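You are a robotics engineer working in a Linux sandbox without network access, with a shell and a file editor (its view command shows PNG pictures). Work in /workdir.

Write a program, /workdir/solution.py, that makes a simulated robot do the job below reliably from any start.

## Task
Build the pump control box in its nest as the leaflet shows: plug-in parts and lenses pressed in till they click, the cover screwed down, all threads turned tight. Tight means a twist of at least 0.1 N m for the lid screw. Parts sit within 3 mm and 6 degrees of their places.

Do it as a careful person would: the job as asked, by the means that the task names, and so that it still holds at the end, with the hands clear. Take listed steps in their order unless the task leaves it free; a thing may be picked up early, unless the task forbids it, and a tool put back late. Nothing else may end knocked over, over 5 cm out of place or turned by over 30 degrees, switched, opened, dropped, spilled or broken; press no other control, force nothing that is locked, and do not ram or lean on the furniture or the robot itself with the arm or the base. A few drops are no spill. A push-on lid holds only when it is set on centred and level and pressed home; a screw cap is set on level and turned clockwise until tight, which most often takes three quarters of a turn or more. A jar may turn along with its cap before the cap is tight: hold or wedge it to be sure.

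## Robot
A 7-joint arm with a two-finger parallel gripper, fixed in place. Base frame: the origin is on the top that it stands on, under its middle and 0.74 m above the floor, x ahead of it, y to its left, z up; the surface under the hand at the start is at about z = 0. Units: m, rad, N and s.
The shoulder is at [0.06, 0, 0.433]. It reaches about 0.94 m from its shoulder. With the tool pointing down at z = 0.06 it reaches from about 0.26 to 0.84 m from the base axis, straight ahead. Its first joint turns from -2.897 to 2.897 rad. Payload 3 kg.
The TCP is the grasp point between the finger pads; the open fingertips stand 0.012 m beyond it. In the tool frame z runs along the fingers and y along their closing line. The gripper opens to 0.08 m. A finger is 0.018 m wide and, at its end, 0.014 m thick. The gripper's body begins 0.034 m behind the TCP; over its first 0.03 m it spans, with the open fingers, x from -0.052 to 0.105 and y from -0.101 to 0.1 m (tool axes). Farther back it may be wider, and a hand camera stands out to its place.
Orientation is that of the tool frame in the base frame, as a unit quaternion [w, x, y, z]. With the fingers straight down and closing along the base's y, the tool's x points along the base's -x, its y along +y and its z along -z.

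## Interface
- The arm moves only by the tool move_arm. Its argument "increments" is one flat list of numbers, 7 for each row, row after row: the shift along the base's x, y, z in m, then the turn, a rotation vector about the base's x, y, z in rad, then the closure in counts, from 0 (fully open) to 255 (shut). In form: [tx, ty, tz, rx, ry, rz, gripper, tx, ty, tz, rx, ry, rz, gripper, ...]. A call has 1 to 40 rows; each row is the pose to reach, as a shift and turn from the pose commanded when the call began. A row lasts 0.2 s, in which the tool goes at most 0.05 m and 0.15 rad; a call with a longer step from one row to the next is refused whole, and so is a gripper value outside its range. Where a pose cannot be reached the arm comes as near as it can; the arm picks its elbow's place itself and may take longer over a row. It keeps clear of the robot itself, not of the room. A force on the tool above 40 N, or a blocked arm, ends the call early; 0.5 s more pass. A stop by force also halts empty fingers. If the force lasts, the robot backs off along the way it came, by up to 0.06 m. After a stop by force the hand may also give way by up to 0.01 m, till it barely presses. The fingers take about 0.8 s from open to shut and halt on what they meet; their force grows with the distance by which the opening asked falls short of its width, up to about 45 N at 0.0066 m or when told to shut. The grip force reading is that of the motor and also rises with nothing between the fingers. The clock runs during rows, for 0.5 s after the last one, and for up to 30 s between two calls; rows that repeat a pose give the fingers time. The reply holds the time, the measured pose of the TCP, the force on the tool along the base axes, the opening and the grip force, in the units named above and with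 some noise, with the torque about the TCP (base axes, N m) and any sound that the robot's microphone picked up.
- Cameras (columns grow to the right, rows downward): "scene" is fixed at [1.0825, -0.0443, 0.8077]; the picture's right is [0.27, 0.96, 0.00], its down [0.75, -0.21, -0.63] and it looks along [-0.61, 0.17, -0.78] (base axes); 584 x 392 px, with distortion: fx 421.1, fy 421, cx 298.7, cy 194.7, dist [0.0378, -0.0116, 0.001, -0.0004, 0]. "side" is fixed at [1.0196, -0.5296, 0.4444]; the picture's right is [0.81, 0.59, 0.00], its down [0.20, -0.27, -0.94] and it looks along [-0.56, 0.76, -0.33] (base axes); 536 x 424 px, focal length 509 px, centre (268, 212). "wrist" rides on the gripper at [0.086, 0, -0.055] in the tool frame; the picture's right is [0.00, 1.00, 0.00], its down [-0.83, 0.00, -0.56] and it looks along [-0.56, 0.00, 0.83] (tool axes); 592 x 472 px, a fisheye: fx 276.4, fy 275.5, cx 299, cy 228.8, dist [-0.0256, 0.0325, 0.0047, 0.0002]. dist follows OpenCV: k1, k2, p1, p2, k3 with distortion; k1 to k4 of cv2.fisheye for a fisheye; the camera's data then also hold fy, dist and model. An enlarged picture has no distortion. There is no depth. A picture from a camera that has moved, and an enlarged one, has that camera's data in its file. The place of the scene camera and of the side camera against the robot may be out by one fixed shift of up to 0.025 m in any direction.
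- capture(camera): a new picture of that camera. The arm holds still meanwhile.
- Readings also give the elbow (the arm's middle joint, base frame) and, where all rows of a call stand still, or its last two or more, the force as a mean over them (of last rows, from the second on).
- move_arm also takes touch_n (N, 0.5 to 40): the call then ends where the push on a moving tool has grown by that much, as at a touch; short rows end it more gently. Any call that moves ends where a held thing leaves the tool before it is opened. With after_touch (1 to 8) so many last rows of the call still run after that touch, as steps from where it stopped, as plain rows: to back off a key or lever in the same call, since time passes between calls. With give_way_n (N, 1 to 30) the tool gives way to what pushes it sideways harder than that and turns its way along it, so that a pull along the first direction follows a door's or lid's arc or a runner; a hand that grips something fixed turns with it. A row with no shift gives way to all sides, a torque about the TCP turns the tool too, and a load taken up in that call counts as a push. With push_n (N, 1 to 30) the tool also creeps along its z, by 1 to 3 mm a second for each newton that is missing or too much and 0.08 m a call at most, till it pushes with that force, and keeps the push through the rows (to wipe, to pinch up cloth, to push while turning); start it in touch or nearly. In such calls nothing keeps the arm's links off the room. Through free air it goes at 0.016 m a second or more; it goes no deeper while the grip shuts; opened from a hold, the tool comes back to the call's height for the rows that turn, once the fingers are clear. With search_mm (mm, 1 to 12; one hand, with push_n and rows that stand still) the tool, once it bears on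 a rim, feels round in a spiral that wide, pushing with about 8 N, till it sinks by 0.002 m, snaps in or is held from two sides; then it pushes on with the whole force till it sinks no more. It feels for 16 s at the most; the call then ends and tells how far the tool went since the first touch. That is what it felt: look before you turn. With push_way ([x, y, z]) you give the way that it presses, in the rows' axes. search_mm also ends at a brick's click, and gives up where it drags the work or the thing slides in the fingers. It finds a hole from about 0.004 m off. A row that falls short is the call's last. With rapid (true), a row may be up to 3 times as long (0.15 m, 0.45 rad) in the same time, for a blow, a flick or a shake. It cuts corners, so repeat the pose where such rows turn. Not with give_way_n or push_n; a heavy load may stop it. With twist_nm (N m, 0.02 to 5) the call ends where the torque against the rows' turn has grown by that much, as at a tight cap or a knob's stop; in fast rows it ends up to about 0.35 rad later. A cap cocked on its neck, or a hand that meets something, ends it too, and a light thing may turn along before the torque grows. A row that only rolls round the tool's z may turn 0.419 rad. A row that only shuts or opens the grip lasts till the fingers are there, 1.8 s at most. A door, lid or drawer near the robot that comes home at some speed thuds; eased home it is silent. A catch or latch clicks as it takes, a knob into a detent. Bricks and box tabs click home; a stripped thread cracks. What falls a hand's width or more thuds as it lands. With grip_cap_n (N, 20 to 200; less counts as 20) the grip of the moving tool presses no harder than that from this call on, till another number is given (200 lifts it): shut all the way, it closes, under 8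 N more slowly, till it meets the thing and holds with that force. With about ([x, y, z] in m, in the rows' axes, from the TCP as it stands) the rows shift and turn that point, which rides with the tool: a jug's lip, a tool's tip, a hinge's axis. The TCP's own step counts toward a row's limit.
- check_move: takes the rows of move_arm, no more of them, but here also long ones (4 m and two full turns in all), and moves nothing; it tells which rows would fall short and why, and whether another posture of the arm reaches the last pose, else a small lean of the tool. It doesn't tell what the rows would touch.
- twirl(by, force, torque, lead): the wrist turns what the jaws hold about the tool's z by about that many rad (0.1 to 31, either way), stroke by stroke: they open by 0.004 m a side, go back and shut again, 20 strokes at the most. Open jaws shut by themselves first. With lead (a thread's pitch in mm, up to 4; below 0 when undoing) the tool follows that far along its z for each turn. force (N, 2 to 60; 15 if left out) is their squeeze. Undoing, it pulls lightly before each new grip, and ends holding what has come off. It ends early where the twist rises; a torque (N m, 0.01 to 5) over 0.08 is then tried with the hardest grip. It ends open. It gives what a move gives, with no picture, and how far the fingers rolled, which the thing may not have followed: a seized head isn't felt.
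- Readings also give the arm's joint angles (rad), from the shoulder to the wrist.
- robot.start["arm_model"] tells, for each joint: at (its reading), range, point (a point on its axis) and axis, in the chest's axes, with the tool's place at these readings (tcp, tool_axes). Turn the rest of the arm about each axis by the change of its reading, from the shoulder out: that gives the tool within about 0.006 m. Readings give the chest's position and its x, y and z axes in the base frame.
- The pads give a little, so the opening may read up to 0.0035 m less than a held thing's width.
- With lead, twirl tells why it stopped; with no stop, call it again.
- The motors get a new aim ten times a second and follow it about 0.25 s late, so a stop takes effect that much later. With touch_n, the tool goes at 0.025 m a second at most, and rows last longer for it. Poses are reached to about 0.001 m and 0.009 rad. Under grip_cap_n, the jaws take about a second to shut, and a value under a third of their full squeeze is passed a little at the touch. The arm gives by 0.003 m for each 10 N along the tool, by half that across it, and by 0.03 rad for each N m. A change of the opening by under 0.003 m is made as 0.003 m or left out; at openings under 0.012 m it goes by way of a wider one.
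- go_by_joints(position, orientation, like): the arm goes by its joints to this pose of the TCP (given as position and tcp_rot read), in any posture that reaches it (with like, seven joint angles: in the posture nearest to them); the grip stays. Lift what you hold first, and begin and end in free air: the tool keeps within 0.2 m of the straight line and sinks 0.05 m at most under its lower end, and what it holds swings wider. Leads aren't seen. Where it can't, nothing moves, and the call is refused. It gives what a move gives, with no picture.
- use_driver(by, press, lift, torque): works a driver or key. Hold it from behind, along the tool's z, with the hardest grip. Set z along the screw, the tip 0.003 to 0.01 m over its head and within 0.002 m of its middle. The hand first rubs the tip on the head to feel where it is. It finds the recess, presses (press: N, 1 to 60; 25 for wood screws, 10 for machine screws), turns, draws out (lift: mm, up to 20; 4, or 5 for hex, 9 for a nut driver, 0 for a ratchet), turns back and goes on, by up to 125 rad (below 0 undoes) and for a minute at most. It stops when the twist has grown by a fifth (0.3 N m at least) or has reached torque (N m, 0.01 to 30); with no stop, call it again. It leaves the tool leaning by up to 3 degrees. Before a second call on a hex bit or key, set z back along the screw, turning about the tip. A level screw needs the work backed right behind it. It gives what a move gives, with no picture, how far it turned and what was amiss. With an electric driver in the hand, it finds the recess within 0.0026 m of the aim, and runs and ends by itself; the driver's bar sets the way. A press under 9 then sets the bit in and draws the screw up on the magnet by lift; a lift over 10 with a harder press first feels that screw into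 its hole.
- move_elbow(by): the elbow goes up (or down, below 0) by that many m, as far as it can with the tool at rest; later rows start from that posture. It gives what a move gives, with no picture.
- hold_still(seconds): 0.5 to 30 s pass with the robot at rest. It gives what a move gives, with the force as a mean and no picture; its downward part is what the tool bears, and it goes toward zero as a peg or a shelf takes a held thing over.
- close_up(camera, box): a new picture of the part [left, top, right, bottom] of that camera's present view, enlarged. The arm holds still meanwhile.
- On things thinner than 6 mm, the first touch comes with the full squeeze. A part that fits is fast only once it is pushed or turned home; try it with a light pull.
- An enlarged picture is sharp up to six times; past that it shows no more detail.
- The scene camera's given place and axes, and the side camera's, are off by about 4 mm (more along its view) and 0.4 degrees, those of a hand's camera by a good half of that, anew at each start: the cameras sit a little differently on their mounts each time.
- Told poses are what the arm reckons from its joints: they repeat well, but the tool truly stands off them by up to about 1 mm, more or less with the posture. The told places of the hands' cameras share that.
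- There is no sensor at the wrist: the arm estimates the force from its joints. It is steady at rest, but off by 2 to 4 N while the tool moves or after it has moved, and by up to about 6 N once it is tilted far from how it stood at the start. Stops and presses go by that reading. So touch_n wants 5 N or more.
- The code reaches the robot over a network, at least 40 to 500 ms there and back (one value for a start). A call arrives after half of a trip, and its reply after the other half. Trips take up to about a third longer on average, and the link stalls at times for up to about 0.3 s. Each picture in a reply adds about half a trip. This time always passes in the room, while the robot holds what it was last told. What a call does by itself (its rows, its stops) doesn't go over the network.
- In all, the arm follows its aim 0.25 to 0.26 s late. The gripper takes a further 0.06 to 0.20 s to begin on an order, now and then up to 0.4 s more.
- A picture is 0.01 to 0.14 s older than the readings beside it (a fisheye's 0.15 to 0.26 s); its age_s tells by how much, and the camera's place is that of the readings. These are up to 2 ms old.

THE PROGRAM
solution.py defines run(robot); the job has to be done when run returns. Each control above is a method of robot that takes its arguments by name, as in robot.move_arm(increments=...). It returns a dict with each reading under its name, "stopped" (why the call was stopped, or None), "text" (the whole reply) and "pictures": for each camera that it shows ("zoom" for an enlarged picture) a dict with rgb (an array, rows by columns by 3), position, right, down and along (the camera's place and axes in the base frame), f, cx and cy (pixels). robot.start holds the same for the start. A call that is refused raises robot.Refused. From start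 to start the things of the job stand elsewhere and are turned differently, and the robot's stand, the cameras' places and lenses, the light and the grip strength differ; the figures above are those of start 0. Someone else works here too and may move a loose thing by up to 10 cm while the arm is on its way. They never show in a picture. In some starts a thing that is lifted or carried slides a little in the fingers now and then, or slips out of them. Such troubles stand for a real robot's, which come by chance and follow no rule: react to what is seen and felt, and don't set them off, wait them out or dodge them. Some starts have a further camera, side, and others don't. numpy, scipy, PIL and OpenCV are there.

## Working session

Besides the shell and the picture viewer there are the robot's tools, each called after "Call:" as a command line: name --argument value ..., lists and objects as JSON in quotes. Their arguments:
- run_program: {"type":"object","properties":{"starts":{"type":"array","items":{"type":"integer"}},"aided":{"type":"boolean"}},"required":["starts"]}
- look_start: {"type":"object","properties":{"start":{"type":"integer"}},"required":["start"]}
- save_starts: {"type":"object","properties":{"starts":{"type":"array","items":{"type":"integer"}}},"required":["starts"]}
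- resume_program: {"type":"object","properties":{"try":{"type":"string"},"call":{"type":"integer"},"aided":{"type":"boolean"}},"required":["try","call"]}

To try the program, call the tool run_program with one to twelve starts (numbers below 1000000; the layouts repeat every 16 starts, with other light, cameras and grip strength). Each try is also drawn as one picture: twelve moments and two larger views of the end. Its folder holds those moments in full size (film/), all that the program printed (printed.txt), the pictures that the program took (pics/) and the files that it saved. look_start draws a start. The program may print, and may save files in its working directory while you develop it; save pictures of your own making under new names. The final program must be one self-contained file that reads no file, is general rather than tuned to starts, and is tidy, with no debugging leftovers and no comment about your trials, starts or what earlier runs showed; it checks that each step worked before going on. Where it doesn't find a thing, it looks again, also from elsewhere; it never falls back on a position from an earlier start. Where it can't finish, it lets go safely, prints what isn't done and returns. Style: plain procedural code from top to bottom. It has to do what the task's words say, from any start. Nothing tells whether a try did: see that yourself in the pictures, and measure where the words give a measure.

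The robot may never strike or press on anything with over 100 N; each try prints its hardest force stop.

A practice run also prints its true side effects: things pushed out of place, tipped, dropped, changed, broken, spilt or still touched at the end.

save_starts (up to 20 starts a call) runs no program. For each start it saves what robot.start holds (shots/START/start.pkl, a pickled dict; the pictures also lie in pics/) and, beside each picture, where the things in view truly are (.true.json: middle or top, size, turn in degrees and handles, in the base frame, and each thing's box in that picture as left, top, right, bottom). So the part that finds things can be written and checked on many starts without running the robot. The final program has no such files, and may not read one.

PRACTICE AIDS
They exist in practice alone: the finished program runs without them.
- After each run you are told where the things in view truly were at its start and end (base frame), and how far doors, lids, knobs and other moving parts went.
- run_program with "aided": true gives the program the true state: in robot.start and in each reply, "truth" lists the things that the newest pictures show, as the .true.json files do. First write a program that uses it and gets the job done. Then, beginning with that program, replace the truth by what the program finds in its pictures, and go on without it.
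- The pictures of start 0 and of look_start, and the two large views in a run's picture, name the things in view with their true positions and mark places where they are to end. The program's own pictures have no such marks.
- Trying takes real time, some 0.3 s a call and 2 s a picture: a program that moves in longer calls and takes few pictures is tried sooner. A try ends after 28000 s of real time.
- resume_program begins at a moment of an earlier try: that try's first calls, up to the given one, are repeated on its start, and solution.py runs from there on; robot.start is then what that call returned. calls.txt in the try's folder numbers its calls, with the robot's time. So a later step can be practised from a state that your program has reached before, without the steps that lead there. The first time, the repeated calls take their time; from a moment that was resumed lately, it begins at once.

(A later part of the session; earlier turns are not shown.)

View /workdir/pics/m.png

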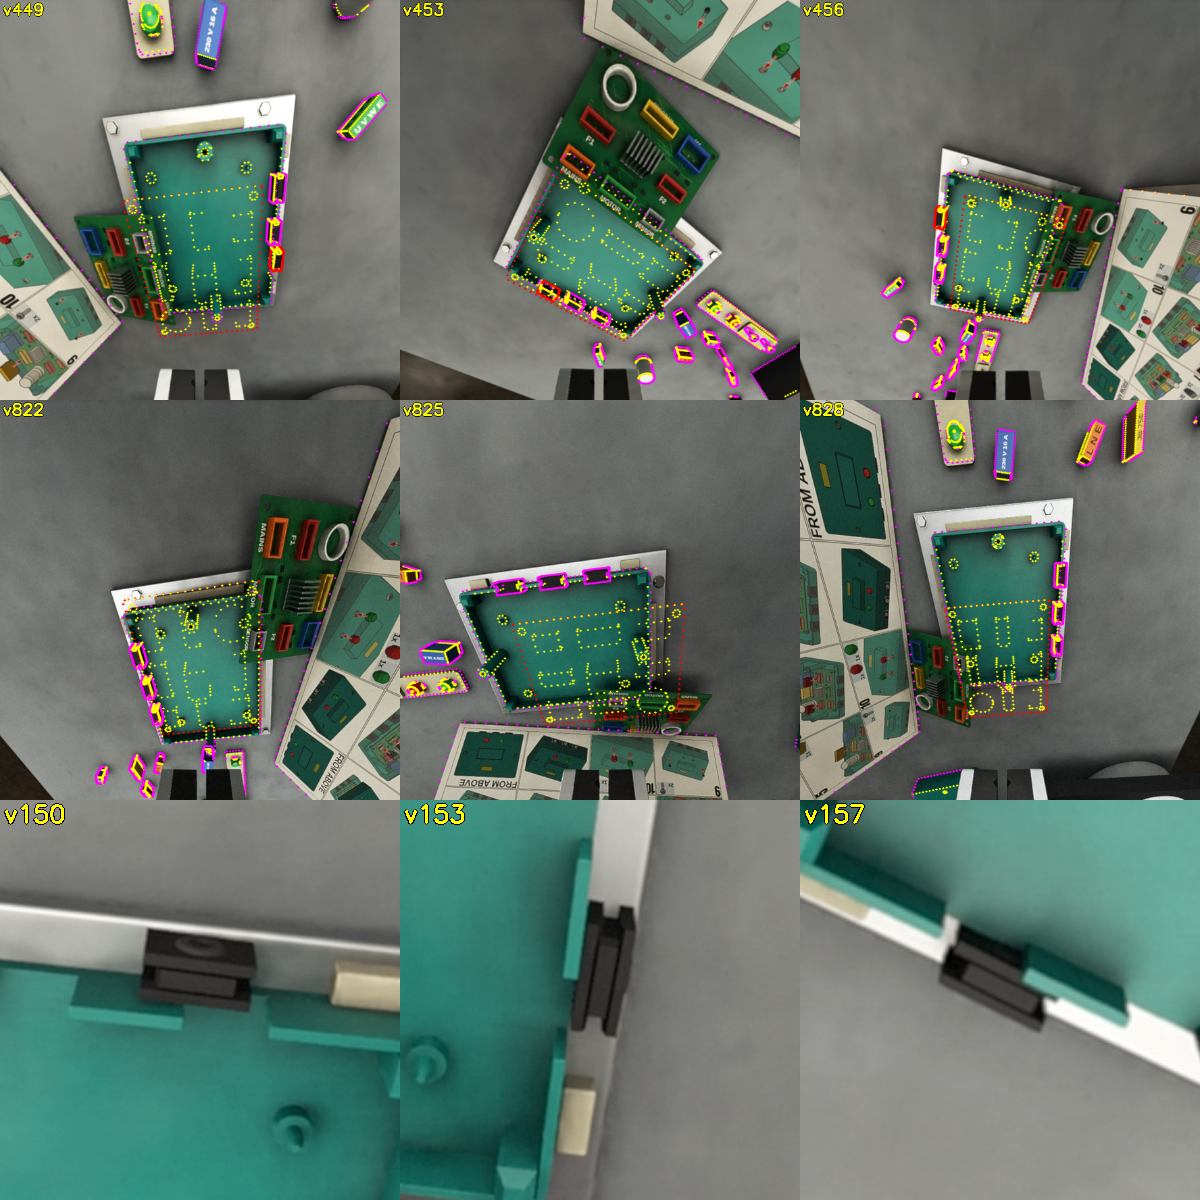

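```bash
cd /workdir; wc -l src/*.py; cat src/a_core.py src/b_shapes.py
```

```text
  106 src/a_core.py
  179 src/b_shapes.py
  144 src/c_arm.py
   53 src/d_cam.py
  237 src/e_fit.py
  249 src/f_world.py
  259 src/g_plan.py
  482 src/h_job.py
 1709 total
"""Builds the pump control box in its nest, in the order of the leaflet.

Lengths are in mm, angles in rad, and a pose is a 4 x 4 matrix in the robot's base frame.
A thing's own frame lies in the middle of its underside, x along its long side.
"""
import contextlib
import itertools
import re
from types import SimpleNamespace

import cv2
import numpy as np
from numpy.linalg import inv, norm
from scipy.ndimage import uniform_filter
from scipy.spatial.transform import Rotation

cell = SimpleNamespace()    # all that is known about the robot and the bench


# ---------------------------------------------------------------- poses

X, Y, Z = np.eye(3)
DOWN = np.diag([-1.0, 1.0, -1.0])


def rot(vector):
    return cv2.Rodrigues(np.asarray(vector, float))[0]


def rotvec(R):
    return Rotation.from_matrix(R).as_rotvec()


def frame(place, R=np.eye(3)):
    T = np.eye(4)
    T[:3, :3], T[:3, 3] = R, place
    return T


def at(x, y, z=0.0, yaw=0.0):
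    return frame((x, y, z), rot(yaw * Z))


def shifted(T, shift):
    return frame(T[:3, 3] + shift, T[:3, :3])


def apply(T, points):
    return np.asarray(points, float) @ T[:3, :3].T + T[:3, 3]


def turned(place, R):
    """The displacement that turns things about a place."""
    return frame(place - R @ place, R)


def unit(v):
    return v / (norm(v, axis=-1, keepdims=True) + 1e-12)


def wrap(angle):
    return (angle + np.pi) % (2 * np.pi) - np.pi


def heading(v):
    return np.arctan2(v[1], v[0])


def toward(angle):
    return np.array([np.cos(angle), np.sin(angle), 0.0])


def angle_between(a, b):
    return np.arctan2(norm(np.cross(a, b)), a @ b)


def swing(a, b):
    """The shortest turn from direction a to direction b, as a rotation vector."""
    return unit(np.cross(a, b)) * angle_between(a, b)


def hand(place, yaw, pitch=0.0):
    """A tool pose whose camera looks toward yaw; a positive pitch raises the camera."""
    return frame(place, rot(yaw * Z) @ rot(pitch * Y) @ DOWN)


def bearing(place):
    return heading(place - cell.shoulder)


def wrist_roll(T):
    """The tool's turn against the arm's plane, in the range of the last joint, and its lean."""
    lean = swing(-Z, T[:3, 2])
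    yaw = heading(-(rot(-lean) @ T[:3, 0]))
    return wrap(yaw - bearing(T[:3, 3]) - 0.78) + 0.78, lean


def glide(A, B, step, turn_step=0.13):
    """Evenly spaced tool poses from A (left out) to B."""
    (roll_a, lean_a), (roll_b, lean_b) = wrist_roll(A), wrist_roll(B)
    a, b = A[:3, 3], B[:3, 3]
    turn = roll_b - roll_a + wrap(bearing(b) - bearing(a))
    n = int(np.ceil(max(norm(b - a) / step, np.hypot(turn, norm(lean_b - lean_a)) / turn_step, 1)))
    return [frame(a + t * (b - a), rot(lean_a + t * (lean_b - lean_a))
                  @ rot((bearing(a) + roll_a + t * turn) * Z) @ DOWN)
            for t in np.arange(1, n + 1) / n]


# ---------------------------------------------------------------- shapes

def block(x, y, low, high, length, width, corner=0.0, edge=0.0):
    """An upright block: its middle, its half sizes, the radius of its corners and of its edges."""
    return [x, y, (low + high) / 2, length / 2, width / 2, (high - low) / 2, max(corner, edge), edge]


def drum(x, y, low, high, diameter, edge=0.0):
    return block(x, y, low, high, diameter, diameter, diameter / 2, edge)


def girdle(half_x, half_y, corner, spacing):
    """Points round a rounded rectangle, and the outward direction at each."""
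    a, b = half_x - corner, half_y - corner
    ends = np.cumsum([0, 2 * b, np.pi / 2 * corner, 2 * a, np.pi / 2 * corner])
    count = max(4, int(ends[-1] / spacing))
    along = (np.arange(count) + 0.5) / count * ends[-1]
    turn = np.interp(along, ends, np.array([0, 0, 1, 1, 2]) * np.pi / 2)
    out = np.c_[np.cos(turn), np.sin(turn), 0 * turn]
    points = corner * out + np.c_[np.interp(along, ends, [a, a, a, -a, -a]),
                                  np.interp(along, ends, [-b, b, b, b, b]), 0 * turn]
    return np.r_[points, -points], np.r_[out, -out]


def edges_of(solid, owner, spacing):
    """Rows of: point on the core, normals of the two faces that meet there, direction, radius, owner."""
    middle, (hx, hy, hz), corner, edge = np.array(solid[:3]), solid[3:6], solid[6], solid[7]
    points, outs = girdle(hx - edge, hy - edge, corner - edge, min(spacing, (hx + hy) / 3))
    if hz == 0:
        return [[*(middle + p), *Z, *-Z, *np.cross(Z, out), 0, -1] for p, out in zip(points, outs)]
    rows = [[*(middle + p + up * (hz - edge) * Z), *(up * Z), *out, *np.cross(Z, out), edge, owner]
            for up in (-1, 1) for p, out in zip(points, outs)]
    heights = np.arange(edge - hz + min(spacing / 2, hz - edge), hz - edge, spacing)
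    return rows + [[*(middle + [i * (hx - corner), j * (hy - corner), z]), *(i * X), *(j * Y), *Z, corner, owner]
                   for i in (-1, 1) for j in (-1, 1) for z in heights]


def skin_of(solids, spacing):
    """Points on the sides and the underside of solids."""
    points = []
    for solid in solids:
        ring = girdle(solid[3], solid[4], solid[6], spacing)[0]
        heights = np.linspace(-solid[5], solid[5], 2 + int(2 * solid[5] / spacing))
        points += [ring + solid[:3] + z * Z for z in heights] + [ring / 2 + solid[:3] - solid[5] * Z]
    return np.vstack(points)


def shape(solids, colour, marks=(), extras=(), signs=(), repeat=2 * np.pi, rolls=(), **handling):
    """Solids and flat marks are matched in pictures, extras only take up room, signs are coloured spots.

    repeat is the turn after which it looks the same; rolls are the turns that lay it down;
    most_tilt bounds its tilt after a fall; patch is the least area of its colour, which may have gaps of some width.
    handling: the solid to take it by, how far the fingers may overlap that and how hard they
    may squeeze, the depth of its seat, how far the hand may lean there, the push that it takes, and whether it clicks.
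    """
    solids = np.array(solids, float)
    low, high = (solids[:, :3] - solids[:, 3:6]).min(0), (solids[:, :3] + solids[:, 3:6]).max(0)
    radius, middle = norm(high - low) / 2, (low + high) / 2
    edges = [row for owner, solid in enumerate([*solids, *marks]) for row in edges_of(solid, owner, radius / 16)]
    skin = skin_of(solids, radius / 10)
    rests = [frame(-(R @ middle) * [1, 1, 0] - (skin @ R[2]).min() * Z, R)
             for R in map(rot, np.radians([(0, 0, 0), *rolls]))]
    return SimpleNamespace(solids=np.array([*solids, *extras], float), matched=len(solids), edges=np.array(edges),
                           skin=skin, size=high - low, middle=middle, radius=radius, colour=colour,
                           signs=signs or [(colour, middle + 0.7 * (skin[::7] - middle))], repeat=repeat, rests=rests,
                           **{"patch": 0.15 * radius ** 2, "gaps": 0.3 * radius, "handle": 0, "clicks": False,
                              "squeeze": 200, "lean": 0.02, "push": 14, "most_tilt": 0.7 if radius > 50 else np.pi,
                              **handling})


def plug(length, width, height, colour):
    return shape([block(0, 0, 8, height, length, width, edge=1.0), block(0, 0, 0, 8, length - 3, width - 3)], colour,
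                 repeat=np.pi, rolls=[(90, 0, 0), (0, 90, 0), (180, 0, 0)], overlaps=(14, 10, 7, 5), entry=9, lean=0.62,
                 push=32, clicks=True)


def lens(colour):
    return shape([drum(0, 0, 4.6, 17, 17, edge=3.5), drum(0, 0, 6.2, 9, 16), drum(0, 0, 15, 18.2, 13.6),
                  drum(0, 0, 1.5, 6.2, 10.8), drum(0, 0, 0, 20, 1)], colour,
                 repeat=0, rolls=[(90, 0, 0), (180, 0, 0)], overlaps=(9.2,), entry=6, push=32, clicks=True)


def streak(x0, x1, y, z):
    return np.linspace((x0, y, z), (x1, y, z), 9)


SHAPES = {
    "mains plug": plug(26, 12, 25, "orange"),
    "motor plug": plug(33, 12, 25, "green"),
    "sensor plug": plug(19, 12, 25, "grey"),
    "fuse": plug(28, 10, 24, "red"),
    "module": plug(35, 8, 32, "yellow"),
    "relay": plug(29, 17, 36, "blue"),
    "capacitor": shape([drum(0, 0, 8, 43, 28, edge=1.0), drum(0, 0, 0, 8, 23)], "grey",
                       repeat=0, rolls=[(90, 0, 0), (180, 0, 0)], overlaps=(14, 10, 7), entry=9, push=32, clicks=True),
    "grommet": shape([block(0, 0, 0, 18, 20.5, 10.9), *(block(0, y, 0, 18, 26, 3.55) for y in (-3.73, 3.73))], "black",
                     repeat=np.pi, rolls=[(90, 0, 0), (0, 90, 0)], overlaps=(12, 8, 5), squeeze=20, entry=18, lean=0.36,
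                     most_tilt=1.6),
    "green lens": lens("green"),
    "red lens": lens("red"),
    "screw": shape([drum(0, 0, 20, 24, 10.8, edge=0.8), drum(0, 0, 0, 20, 6)], "grey",
                   repeat=0, rolls=[(83, 0, 0), (180, 0, 0)], overlaps=(3.6,), entry=16, push=6, lean=1.1),
}

THREAD = 4      # how far a screw goes down on its thread

SOCKETS = [("relay", 46, 34), ("capacitor", -46, 32), ("module", 0, 36), ("fuse", -46, -4), ("fuse", 46, -4),
           ("sensor plug", 46, -40), ("motor plug", 0, -40), ("mains plug", -46, -40)]

SHAPES["board"] = shape(
    [block(0, 0, 0, 2, 150, 114, corner=3), block(0, -4, 2, 28, 28, 20),
     *(block(x, y, 2, 11, *(SHAPES[kind].size[:2] + 2.6), corner=15.3 * (kind == "capacitor")) for kind, x, y in SOCKETS)],
    "green", marks=[drum(x, y, 2, 2, 6) for x in (-68, 68) for y in (-50, 50)],
    signs=[("green", np.r_[streak(-60, 60, 53, 2), streak(-60, 60, -53, 2), streak(-70, 70, 14, 2)]),
           ("yellow", np.r_[streak(-16, 16, 31.7, 10), streak(-16, 16, 40.3, 10)])],
    handle=1, overlaps=(14, 10), entry=8, lean=0.36)

SHAPES["cover"] = shape(
    [block(0, 0, 0, 42, 200, 152, corner=5, edge=2), block(0, 0, 42, 58, 82, 37, edge=2)], "teal",
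    marks=[*(drum(x, 0, 42, 42, 6.4) for x in (-86, 86)), *(drum(x, -48, 42, 42, 12) for x in (-26, 26)),
           block(0, 50, 42, 42, 36.6, 14)],
    signs=[("teal", np.r_[streak(-80, 80, 30, 42), streak(-80, 80, -30, 42)]),
           ("teal", np.r_[streak(-16, 16, -45, 42), streak(-16, 16, -55, 42)]),
           ("lemon", np.r_[streak(-16, 16, 45, 42), streak(-16, 16, 55, 42)])],
    patch=8000, gaps=6, handle=1, overlaps=(13, 10), entry=14, lean=0.36)

SHAPES["base"] = shape(
    [block(0, 0, 10, 14, 200, 152, corner=5), block(0, 74.5, 14, 32, 192, 3),
     *(block(x, 0, 14, 32, 3, 144) for x in (-98.5, 98.5)),
     *(block(x, -74.5, 14, 32, length, 3) for x, length in ((-76.25, 39.5), (-23, 25), (23, 25), (76.25, 39.5))),
     *(drum(x, 0, 14, 70.7, 12) for x in (-86, 86))], "teal",
    marks=[*(drum(x, 0, 70.7, 70.7, 5.2) for x in (-86, 86)),
           *(drum(x, y, 20, 20, 9.8) for x in (-68, 68) for y in (-42, 58))],
    extras=[block(0, 4, 0, 10, 241, 184), *(block(x, y, 14, 40, 12, 12) for x in (-91, 91) for y in (-67, 67)),
            *(drum(x, y, 10, 16, 13) for x in (-112, 112) for y in (-60, 87)), block(0, 80.5, 10, 18, 160, 8),
            *(block(side * 104.5, 11, 10, 18, 8, 102) for side in (-1, 1)),
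            *(block(side * 82, -80.5, 10, 18, 21, 8) for side in (-1, 1))],
    patch=22000, gaps=6)

SHAPES["strip"] = shape([block(67.5, 0, 0, 8, 167, 32, corner=4), block(112.5, 0, 8, 14, 74, 24, corner=3)], "white",
                        signs=[("green", streak(-3, 3, 0, 18)), ("red", streak(42, 48, 0, 18))], patch=100)
SHAPES["driver"] = shape([block(0, 0, 0, 65, 70, 106)], "black", repeat=np.pi,
                         extras=[drum(0, 0, 65, 125, 36), block(0, 0, 110, 250, 56, 56, corner=12)],
                         signs=[("black", streak(-30, 30, 0, 30)),
                                *(("orange", np.r_[streak(-15, 15, -10, z), streak(-15, 15, 10, z)]) for z in (200, 140))])
SHAPES["leaflet"] = shape([block(0, 0, -1, 0, 422, 303)], "white",
                          signs=[("teal", np.r_[streak(-185, -20, 75, 0), streak(130, 175, -22, 0)]),
                                 ("teal", np.r_[streak(-180, 190, -92, 0), streak(-160, 190, -125, 0)]),
                                 ("grey", np.vstack([streak(-200, 200, y, 0) for y in (-147, -60, 31, 135)]))])
SHAPES["base"].rests = SHAPES["strip"].rests = [np.eye(4)]
SHAPES["leaflet"].rests = [frame(135 * Z, rot(np.radians(60) * X))]

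STAND = np.array([block(-62, 40, 65, 100, 418, 350), block(20, 0, 100, 245, 230, 190, corner=90),
                  drum(60, 0, 100, 520, 120), drum(-200, 150, 0, 900, 120)])


def hand_solids(opening):
    """What of the hand hides things from its camera, in the tool frame."""
    return np.array([block(0, 0, -110, -31, 30, 204),
                     *(block(0, side * (opening / 2 + 7), -7, 12.5, 19, 14) for side in (-1, 1)),
                     *(block(0, side * (opening / 2 + 16), -35, -7, 24, 30) for side in (-1, 1))])


def depth_in(solids, points):
    """The distance of points from the nearest solid, below zero inside it."""
    q = np.abs(points[:, None] - solids[:, :3]) - solids[:, 3:6]
    flat = q[..., :2] + solids[:, 6:7]
    side = norm(np.maximum(flat, 0), axis=-1) + np.minimum(flat.max(-1), 0) - solids[:, 6]
    return (np.hypot(np.maximum(side, 0), np.maximum(q[..., 2], 0)) + np.minimum(np.maximum(side, q[..., 2]), 0)).min(1)


def blocked(solids, points, eye):
    """For each point and each solid, whether the solid lies between the point and the eye."""
    half = solids[:, 3:6] + 0.03 - 0.12 * solids[:, 6:7] * [1, 1, 0]
    ray = (eye - points + 1e-9)[:, None]
    middle, spread = (solids[:, :3] - points[:, None]) / ray, half / np.abs(ray)
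    return np.maximum((middle - spread).max(-1), 0) < np.minimum((middle + spread).min(-1), 1)
```

```bash
cd /workdir; cat src/c_arm.py src/d_cam.py
```

```text
# ---------------------------------------------------------------- the arm

STIFFNESS = 3.2     # of the arm, downward, in N for each mm


class Setback(Exception):
    """A step has not worked out."""


class Impasse(Exception):
    """The job cannot go on."""


def note(reply):
    """Keeps the readings of a reply."""
    if "position" in reply:
        w, x, y, z = reply["tcp_rot"]
        cell.tool = frame(1000 * np.array(reply["position"]), Rotation.from_quat([x, y, z, w]).as_matrix())
        cell.gap = 1000 * reply["finger_gap"]
        cell.force = np.array(reply["contact_force"])
        cell.elbow, cell.joints = 1000 * np.array(reply["elbow"]), reply["joint angles"]
    cell.heard += str(reply.get("heard", ""))
    return reply


def rows_for(poses):
    closure = float(np.clip(255 * (1 - cell.opening / 80), 0, 255))
    return [float(v) for T in poses for v in
            (*(T[:3, 3] - cell.aim[:3, 3]) / 1000, *rotvec(T[:3, :3] @ cell.aim[:3, :3].T), closure)]


def send(poses, **options):
    """Runs the tool through the poses, 0.2 s each; gives the reason of a stop, or None."""
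    for first in range(0, len(poses), 22):
        part = poses[first:first + 22]
        moved = norm(part[-1][:3, 3] - cell.aim[:3, 3])
        reply = note(cell.robot.move_arm(increments=rows_for(part), **options))
        cell.aim = part[-1]
        miss = cell.tool[:3, 3] - cell.aim[:3, 3]
        twist = rotvec(cell.tool[:3, :3] @ cell.aim[:3, :3].T)
        if reply["stopped"] or "push_n" in options:
            cell.aim = cell.tool if norm(twist) > 0.015 else shifted(cell.aim, miss)
            return reply["stopped"]
        if moved > 1.5:
            share = 1.0 if norm(miss) > 2 or norm(twist) > 0.03 else 0.4
            turn = rot(share * twist) if moved > 20 else np.eye(3)
            cell.aim = frame(cell.aim[:3, 3] + share * miss, turn @ cell.aim[:3, :3])
    return None


def move(*goals, step=30.0, **options):
    """Moves in straight lines through the goals, step mm in each row, and rests a moment at each."""
    poses, last = [], cell.aim
    for goal in goals:
        poses += glide(last, goal, step) + [goal]
        last = goal
    stop = send(poses, **options)
    if stop:
        raise Setback(stop)


def roll(angle):
    """Turns the upright tool clockwise about itself."""
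    for _ in range(2):
        stop = send([frame(cell.aim[:3, 3], rot(-turn * Z) @ cell.aim[:3, :3]) for turn in np.linspace(0, angle / 2, 7)[1:]])
        if stop:
            raise Setback(stop)


def apart(A, B):
    """How far two tool poses differ, a radian counting as 50 mm."""
    return norm(A[:3, 3] - B[:3, 3]) + 50 * norm(rotvec(A[:3, :3] @ B[:3, :3].T))


def backed(tool, distance):
    return tool @ at(0, 0, -distance)


def settle(goal):
    """Brings the tool exactly over a goal. Small moves up and down shake off the joints' friction."""
    move(goal, step=8)
    for attempt in range(6):
        if norm((cell.tool - goal)[:2, 3]) < 0.35:
            break
        move(shifted(goal, 2 * (1 - attempt % 2) * Z))


def press(force, rounds=7, **options):
    """Creeps down with that force till the tool sinks no more."""
    for _ in range(rounds):
        height = cell.tool[2, 3]
        stop = send([cell.aim] * 9, push_n=force, push_way=[0, 0, -1], **options)
        if stop or height - cell.tool[2, 3] < 1.5:
            break


def clicked():
    return "snap" in cell.heard


def bear(force, floor=0.0):
    """Raises or eases the push on what is under the tool to that force, but goes no lower than floor.

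    It goes in small steps, so that nothing is struck when a part gives way, and it slants
    toward the robot, since the loaded arm yields outward. After a click a light push is enough.
    """
    way = -Z - 0.13 * toward(bearing(cell.tool[:3, 3]))
    for _ in range(12):
        step = min(((min(force, 15) if clicked() else force) - cell.force[2]) / STIFFNESS, 4)
        if abs(step) < 0.6 or (step > 0 and cell.tool[2, 3] < floor):
            break
        goal = shifted(cell.aim, step * way)
        if send(glide(cell.aim, goal, 1.0 if step > 0 else 3.0) + [goal]):
            break
    cell.aim = shifted(cell.aim, cell.tool[:3, 3] - cell.aim[:3, 3])


def set_fingers(opening, **options):
    cell.opening = opening
    send([cell.aim], **options)


def raise_elbow():
    """Brings the elbow back over the arm when it has drifted to one side."""
    side = toward(bearing(cell.tool[:3, 3] - 207 * cell.tool[:3, 2]) + np.pi / 2)
    if abs((cell.elbow - cell.shoulder) @ side) > 60 and abs(cell.joints[4]) < np.pi / 2:
        note(cell.robot.move_elbow(by=0.2))


def rise_to(height):
    send(glide(cell.aim, shifted(cell.aim, max(height - cell.aim[2, 3], 0) * Z), 20))


def turn_wrist_back():
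    """Near the robot the wrist may turn over, and then reaches little. It is brought back high over the bench."""
    rise_to(150)
    way, turn = bearing(cell.tool[:3, 3]), np.clip(wrist_roll(cell.tool)[0], -1.5, 3)
    goal = hand(cell.shoulder * [1, 1, 0] + 400 * toward(way) + 340 * Z, way + turn)
    note(cell.robot.go_by_joints(position=list(goal[:3, 3] / 1000),
                                 orientation=list(np.roll(Rotation.from_matrix(goal[:3, :3]).as_quat(), 1)),
                                 like=[way, -0.3, 0, 2.65, 0, 0.75, -turn]))
    cell.aim = cell.tool


# ---------------------------------------------------------------- the hand camera

def nudge(x):
    """A small displacement: three shifts in mm, three turns in degrees."""
    return frame(x[:3], rot(np.radians(x[3:6])))


def told_pose(picture):
    u, _, vt = np.linalg.svd(np.array([picture[axis] for axis in ("right", "down", "along")]).T)
    return frame(1000 * np.array(picture["position"]), u @ vt)


def view_of(picture):
    told = told_pose(picture)
    return SimpleNamespace(rgb=picture["rgb"], told=told, pose=told @ cell.eye, tool=cell.tool,
                           f=np.array([picture["f"], picture.get("fy", picture["f"])]),
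                           centre=np.array([picture["cx"], picture["cy"]]),
                           fisheye=picture["dist"] if picture.get("model") == "fisheye" else None,
                           size=np.array(picture["rgb"].shape[1::-1]), gap=cell.gap, tints={},
                           soft=cv2.GaussianBlur(np.sqrt(picture["rgb"].astype(np.float32)), (0, 0), 0.8))


def project(view, points, pose=None):
    pose = view.pose if pose is None else pose
    p = (np.asarray(points, float) - pose[:3, 3]) @ pose[:3, :3]
    if view.fisheye is None:
        return p[..., :2] / np.maximum(p[..., 2:], 1.0) * view.f + view.centre
    r = norm(p[..., :2], axis=-1, keepdims=True) + 1e-9
    t = np.arctan2(r, p[..., 2:])
    k = view.fisheye
    return p[..., :2] / r * t * (1 + k[0] * t ** 2 + k[1] * t ** 4 + k[2] * t ** 6 + k[3] * t ** 8) * view.f + view.centre


def steady():
    """Pictures are a little older than their readings, so the arm has to be at rest."""
    note(cell.robot.hold_still(seconds=0.5))


def capture():
    steady()
    return view_of(note(cell.robot.capture(camera="wrist"))["pictures"]["wrist"])


def enlarge(place, radius):
    """An enlarged picture of what lies within radius of a place."""
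    steady()
    eye = cell.tool @ cell.mount @ cell.eye
    half = np.clip(cell.lens.f[0] * np.arctan(radius / norm(place - eye[:3, 3])), 36, 200)
    middle = np.clip(project(cell.lens, place, eye), half, cell.lens.size - half)
    box = [int(v) for v in (*(middle - half), *(middle + half))]
    return view_of(note(cell.robot.close_up(camera="wrist", box=box))["pictures"]["zoom"])
```

```bash
cd /workdir; cat src/e_fit.py
```

```text
# ---------------------------------------------------------------- matching shapes to pictures

HUES = {"red": (3, 9), "orange": (23, 9), "yellow": (44, 11), "lemon": (62, 22), "green": (125, 22), "teal": (171, 12),
        "blue": (218, 22)}


def ramp(values, none, full):
    return np.clip((values - none) / (full - none), 0, 1)


def tint(view, colour):
    """How surely each pixel has a colour, from 0 to 1."""
    if colour not in view.tints:
        balanced = (cv2.GaussianBlur(view.rgb.astype(float), (0, 0), 0.7) / cell.grey).astype(np.float32)
        hue, saturation, value = cv2.split(cv2.cvtColor(balanced, cv2.COLOR_RGB2HSV))
        if colour in HUES:
            middle, spread = HUES[colour]
            off = np.abs((hue - middle + 180) % 360 - 180)
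            sure = ramp(saturation, 0.2, 0.45) * ramp(off, spread + 5, spread) * ramp(value, 8, 16)
        elif colour == "black":
            usual = cv2.medianBlur(cv2.resize(view.rgb[..., 1], (64, 64), interpolation=cv2.INTER_AREA), 31)
            sure = ramp(value / (cv2.resize(usual, view.size) + 1.0), 0.7, 0.45) * ramp(saturation * value, 30, 20)
        elif colour == "white":
            sure = ramp(value / np.percentile(value, 97), 0.5, 1.0) * ramp(saturation, 0.4, 0.25)
        else:
            sure = ramp(saturation, 0.4, 0.25)
        view.tints[colour] = sure.astype(np.float32)
    return view.tints[colour]


def sample(view, layer, points):
    """The values of a layer of a picture where points show."""
    spots = np.clip(project(view, points) + 0.5, 0, view.size - 1).astype(int)
    return layer[spots[..., 1], spots[..., 0]]


def in_sight(view, points, others=()):
    """Which points lie in the picture with neither the hand nor other solids in front of them."""
    eye, spots = view.pose[:3, 3], project(view, points)
    seen = ((spots > 4) & (spots < view.size - 5)).all(1) & (unit(points - eye) @ view.pose[:3, 2] > 0.5)
    for solids, T in [*others, (hand_solids(view.gap), view.tool)]:
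        seen &= ~blocked(solids, apply(inv(T), points), apply(inv(T), eye)).any(1)
    return seen


def outline(view, form, pose, others=()):
    """The edges of a shape that a view can show, as points in the shape's frame and in the picture."""
    eye = apply(inv(pose), view.pose[:3, 3])
    core, first, second, along = (form.edges[:, k:k + 3] for k in (0, 3, 6, 9))
    radius, owner = form.edges[:, 12], form.edges[:, 13]
    ray = unit(eye - core)
    a, b = (first * ray).sum(1), (second * ray).sum(1)
    crease = (a > 0) & (b > 0)
    out = unit(np.where(crease[:, None], first + second, abs(b)[:, None] * first + abs(a)[:, None] * second))
    points = core + radius[:, None] * out + 0.1 * ray * (owner < 0)[:, None]
    keep = np.flatnonzero((a * b < 0) | (crease & (radius < 2.5) & (np.minimum(a, b) > 0.1)))
    rest = owner[:, None] != np.arange(len(form.solids))
    keep = keep[~(blocked(form.solids, points[keep], eye) & rest[keep]).any(1)]
    beside = points[keep] + 0.5 * out[keep]
    backed = (blocked(form.solids, beside - 300 * ray[keep], eye) & rest[keep])[:, :form.matched].any(1)
    outer = ~backed & (owner[keep] >= 0) & ~crease[keep]
    spots, ahead, aside = project(view, apply(pose, [points[keep], points[keep] + along[keep], beside]))
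    across = unit(ahead - spots)[:, ::-1] * [1, -1]
    scale = view.f[0] / norm(points[keep] - eye, axis=1)
    weight = np.where(crease[keep], 0.3, 1.0) * np.clip(norm(ahead - spots, axis=1) / scale, 0.1, 1)
    seen = in_sight(view, apply(pose, points[keep]), others)
    across *= np.where((across * (aside - spots)).sum(1, keepdims=True) < 0, -1, 1)
    return SimpleNamespace(points=points[keep][seen], spots=spots[seen], across=across[seen], scale=scale[seen],
                           outer=outer[seen], weight=weight[seen] / max(weight.sum(), 1))


def trace(view, form, pose, reach, others=()):
    """Looks across each edge of a shape, reach mm to either side, for the edge in the picture."""
    edge = outline(view, form, pose, others)
    if len(edge.points) < 5:
        return None
    span = max(2.0, reach * np.median(edge.scale))
    steps = np.arange(-np.ceil(span) - 2.5, np.ceil(span) + 2.6, 0.5)
    line = edge.spots[:, None] + steps[:, None] * edge.across[:, None]
    grids = [(line + aside * edge.across[:, None, ::-1] * [1, -1]).astype(np.float32) for aside in range(-2, 3)]
    light, colour = (np.mean([cv2.remap(layer, grid, None, cv2.INTER_LINEAR, borderMode=cv2.BORDER_REPLICATE)
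                              for grid in grids], 0) for layer in (view.soft, tint(view, form.colour)))
    slope, steps = norm(light[:, 5:-3] - light[:, 3:-5], axis=2), steps[5:-5]
    left, middle, right = slope[:, :-2], slope[:, 1:-1], slope[:, 2:]
    peaks = middle * ((middle >= left) & (middle > right))
    leaves = ramp(colour[:, :-10] - colour[:, 10:], 0.1, 0.6) * edge.outer[:, None]
    best = np.arange(len(line)), (np.sqrt(peaks) * (0.15 + leaves) * np.exp(-(steps / span) ** 2)).argmax(1)
    offset = steps[best[1]] + 0.25 * (left - right)[best] / np.minimum((left - 2 * middle + right)[best], -1e-3)
    strength = ramp(peaks[best], 0.1, 0.3)
    close = np.exp(-(offset / np.maximum(1.0, (0.35 + form.radius / 200) * edge.scale)) ** 2)
    return SimpleNamespace(view=view, points=edge.points, spots=edge.spots + offset[:, None] * edge.across,
                           across=edge.across / edge.scale[:, None],
                           weight=edge.weight * strength * (1 + min(reach, 3) * leaves[best]),
                           shown=edge.weight.sum(), support=edge.weight @ (strength * close) / edge.weight.sum())


def signs_agree(view, form, pose, others):
    """How well the picture has a shape's colours where they belong, from 0 to 1."""
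    agree = 1.0
    for colour, points in form.signs:
        points = apply(pose, points)
        points = points[in_sight(view, points, others)]
        if len(points) > 2:
            agree *= ramp(sample(view, tint(view, colour), points).mean(), -0.1, 0.25)
    return agree


def fit(views, form, pose, slack, reaches, others=(), axes=np.eye(3), eye_slack=np.zeros(6)):
    """Moves a shape till its edges lie on those in the pictures.

    slack tells how far each of the six ways of a nudge is expected to go, along the given axes;
    eye_slack does the same for the camera on its mount.
    """
    pivot = frame(apply(pose, form.middle), axes)
    slack, x = np.r_[slack, eye_slack], np.zeros(12)
    free = np.flatnonzero(slack)

    def moved(x):
        return pivot @ nudge(x[:6] * slack[:6]) @ inv(pivot) @ pose, cell.eye @ nudge(x[6:] * slack[6:])

    def misses(x):
        T, eye = moved(x)
        return np.concatenate([((project(t.view, apply(T, t.points), t.view.told @ eye) - t.spots) * t.across).sum(1)
                               for t in traces])

    for reach in reaches:
        for view in views:
            view.pose = view.told @ moved(x)[1]
        traces = [t for t in (trace(view, form, moved(x)[0], reach, others) for view in views) if t]
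        if not traces:
            return SimpleNamespace(pose=pose, eye=cell.eye, support=0.0, shown=0.0)
        miss = misses(x)
        slopes = np.array([misses(x + 0.01 * np.eye(12)[k]) - miss for k in free]).T / 0.01
        trust, step = 1500 * np.concatenate([t.weight for t in traces]), np.zeros(len(free))
        for _ in range(6):
            weight = trust / (1 + ((miss + slopes @ step) / (0.35 * reach)) ** 2)
            step = -np.linalg.solve(slopes.T * weight @ slopes + np.eye(len(free)), slopes.T @ (weight * miss) + x[free])
        x[free] += step
    pose, eye = moved(x)
    return SimpleNamespace(pose=pose, eye=eye, shown=np.mean([t.shown for t in traces]),
                           support=np.mean([t.support * signs_agree(t.view, form, pose, others) for t in traces]))


def ground(view, spots, height):
    """Where the rays through pixels meet a level plane."""
    flat = (np.asarray(spots, float) - view.centre) / view.f
    if view.fisheye is None:
        rays = np.concatenate([flat, np.ones_like(flat[..., :1])], -1)
    else:
        angles = np.linspace(0, 1.5, 300)
        bent = angles * (1 + sum(k * angles ** (2 * i + 2) for i, k in enumerate(view.fisheye)))
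        angle = np.interp(norm(flat, axis=-1, keepdims=True), bent, angles)
        rays = np.concatenate([unit(flat) * np.sin(angle), np.cos(angle)], -1)
    rays = rays @ view.pose[:3, :3].T
    return view.pose[:3, 3] + rays * (height - view.pose[2, 3]) / np.minimum(rays[..., 2:], -0.05)


def edge_maps(view, corner, zoom, size):
    """For eight directions, how well an edge runs near each pixel of a rescaled cut-out."""
    soft = cv2.GaussianBlur(view.soft, (0, 0), 0.6 / zoom)
    cut = cv2.warpAffine(soft, np.c_[zoom * np.eye(2), -zoom * corner], (size, size), borderMode=cv2.BORDER_REPLICATE)
    dx, dy = cv2.Sobel(cut, cv2.CV_32F, 1, 0) / 8, cv2.Sobel(cut, cv2.CV_32F, 0, 1) / 8
    full = np.sqrt((dx ** 2 + dy ** 2).sum(2)) + 1e-6
    maps = []
    for angle in np.arange(8) * np.pi / 8:
        part = norm(dx * np.cos(angle) + dy * np.sin(angle), axis=2)
        sharp = part - 0.8 * cv2.blur(part, (9, 9))
        edge = np.clip(sharp / 0.3, 0, 1) * (part / full) ** 6
        maps.append(cv2.GaussianBlur(cv2.dilate(edge.astype(np.float32), np.ones((3, 3))), (0, 0), 1.0))
    return np.array(maps)


def rater(view, form, middle, radius, grain):
    """A function that rates, to about grain mm, how well a view shows a shape at a pose plus each of some shifts."""
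    zoom = norm(middle - view.pose[:3, 3]) / view.f[0] / grain
    size = 2 * (int(1.5 * radius / grain) + 80)
    corner = project(view, middle) - size / 2 / zoom
    maps = edge_maps(view, corner, zoom, size)

    def rate(pose, shifts):
        edge = outline(view, form, pose)
        some = slice(None, None, 1 + len(edge.points) // 90)
        spots = project(view, apply(pose, edge.points[some]) + shifts[:, None])
        cells = np.clip((spots - corner) * zoom + 0.5, 0, size - 1).astype(int)
        way = np.round(heading(edge.across[some].T) * 8 / np.pi).astype(int) % 8
        score = maps[way, cells[..., 1], cells[..., 0]] @ edge.weight[some] * some.step
        for colour, points in form.signs:
            points = apply(pose, points[::1 + len(points) // 40]) + shifts[:, None]
            score += 0.4 * sample(view, tint(view, colour), points).mean(1)
        return score

    return rate


def merit(result):
    return result.support * min(result.shown, 0.7)


def match(view, form, place, radius, rests, others):
    """The best pose of a shape that rests, in one of the given ways, within radius of a place."""
    grain = form.radius / 36
    rate = rater(view, form, place + apply(rests[0], form.middle)[2] * Z, radius, grain)
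    steps = np.arange(-radius, radius + grain, 2 * grain)
    shifts = np.array([(x, y, 0) for x in steps for y in steps if np.hypot(x, y) < radius + 2 * grain])
    found = []
    for rest in rests:
        poses = [at(*place, yaw) @ rest
                 for yaw in np.arange(0, (form.repeat if abs(rest[2, 2]) > 0.9 else 2 * np.pi) + 0.01, np.radians(5))]
        table = np.array([rate(pose, shifts) for pose in poses])
        scores = table.max(1)
        peaks = scores * (scores >= np.maximum(np.roll(scores, 1), np.roll(scores, -1)))
        found += [fit([view], form, shifted(poses[k], shifts[table[k].argmax()]), (9, 9, 0, 0, 0, 9),
                      grain * np.array([6, 4, 3, 2, 1, 1]), others) for k in np.argsort(-peaks)[:4]]
    return max(found, key=merit)


def attitudes(form):
    """The rotations that a shape may have after a fall, evenly spread."""
    spacing = 0.33 if form.repeat else 0.2
    return [rot(tilt * toward(way)) @ rot(spin * Z) for tilt in np.arange(0, form.most_tilt, spacing * 0.95)
            for way in np.linspace(0, 2 * np.pi, 1 + int(2 * np.pi * np.sin(tilt) / spacing), endpoint=False)
            for spin in np.arange(0, form.repeat + 0.01 - spacing / 2 * bool(form.repeat), spacing)]


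def match_in_space(views, form, middle, others):
    """The best poses of a shape, tilted anyhow, whose middle is near a place that several views show."""
    grain, reach = form.radius / 16, form.radius / 2
    rates = [rater(view, form, middle, reach, grain) for view in views]
    shifts = np.array([shift for shift in itertools.product(np.linspace(-reach, reach, 9), repeat=3) if norm(shift) < 1.1 * reach])
    poses = [frame(middle - R @ form.middle, R) for R in attitudes(form)]
    table = np.array([sum(rate(pose, shifts) for rate in rates) for pose in poses])
    found = [fit(views, form, shifted(poses[k], shifts[table[k].argmax()]), (9,) * 6, grain * np.array([3, 2, 1.5, 1]), others)
             for k in np.argsort(-table.max(1))[:14]]
    return [fit(views, form, result.pose, (9,) * 6, grain * np.array([1.5, 1, 0.7, 0.5, 0.5]), others)
            for result in sorted(found, key=merit)[-5:]]
```

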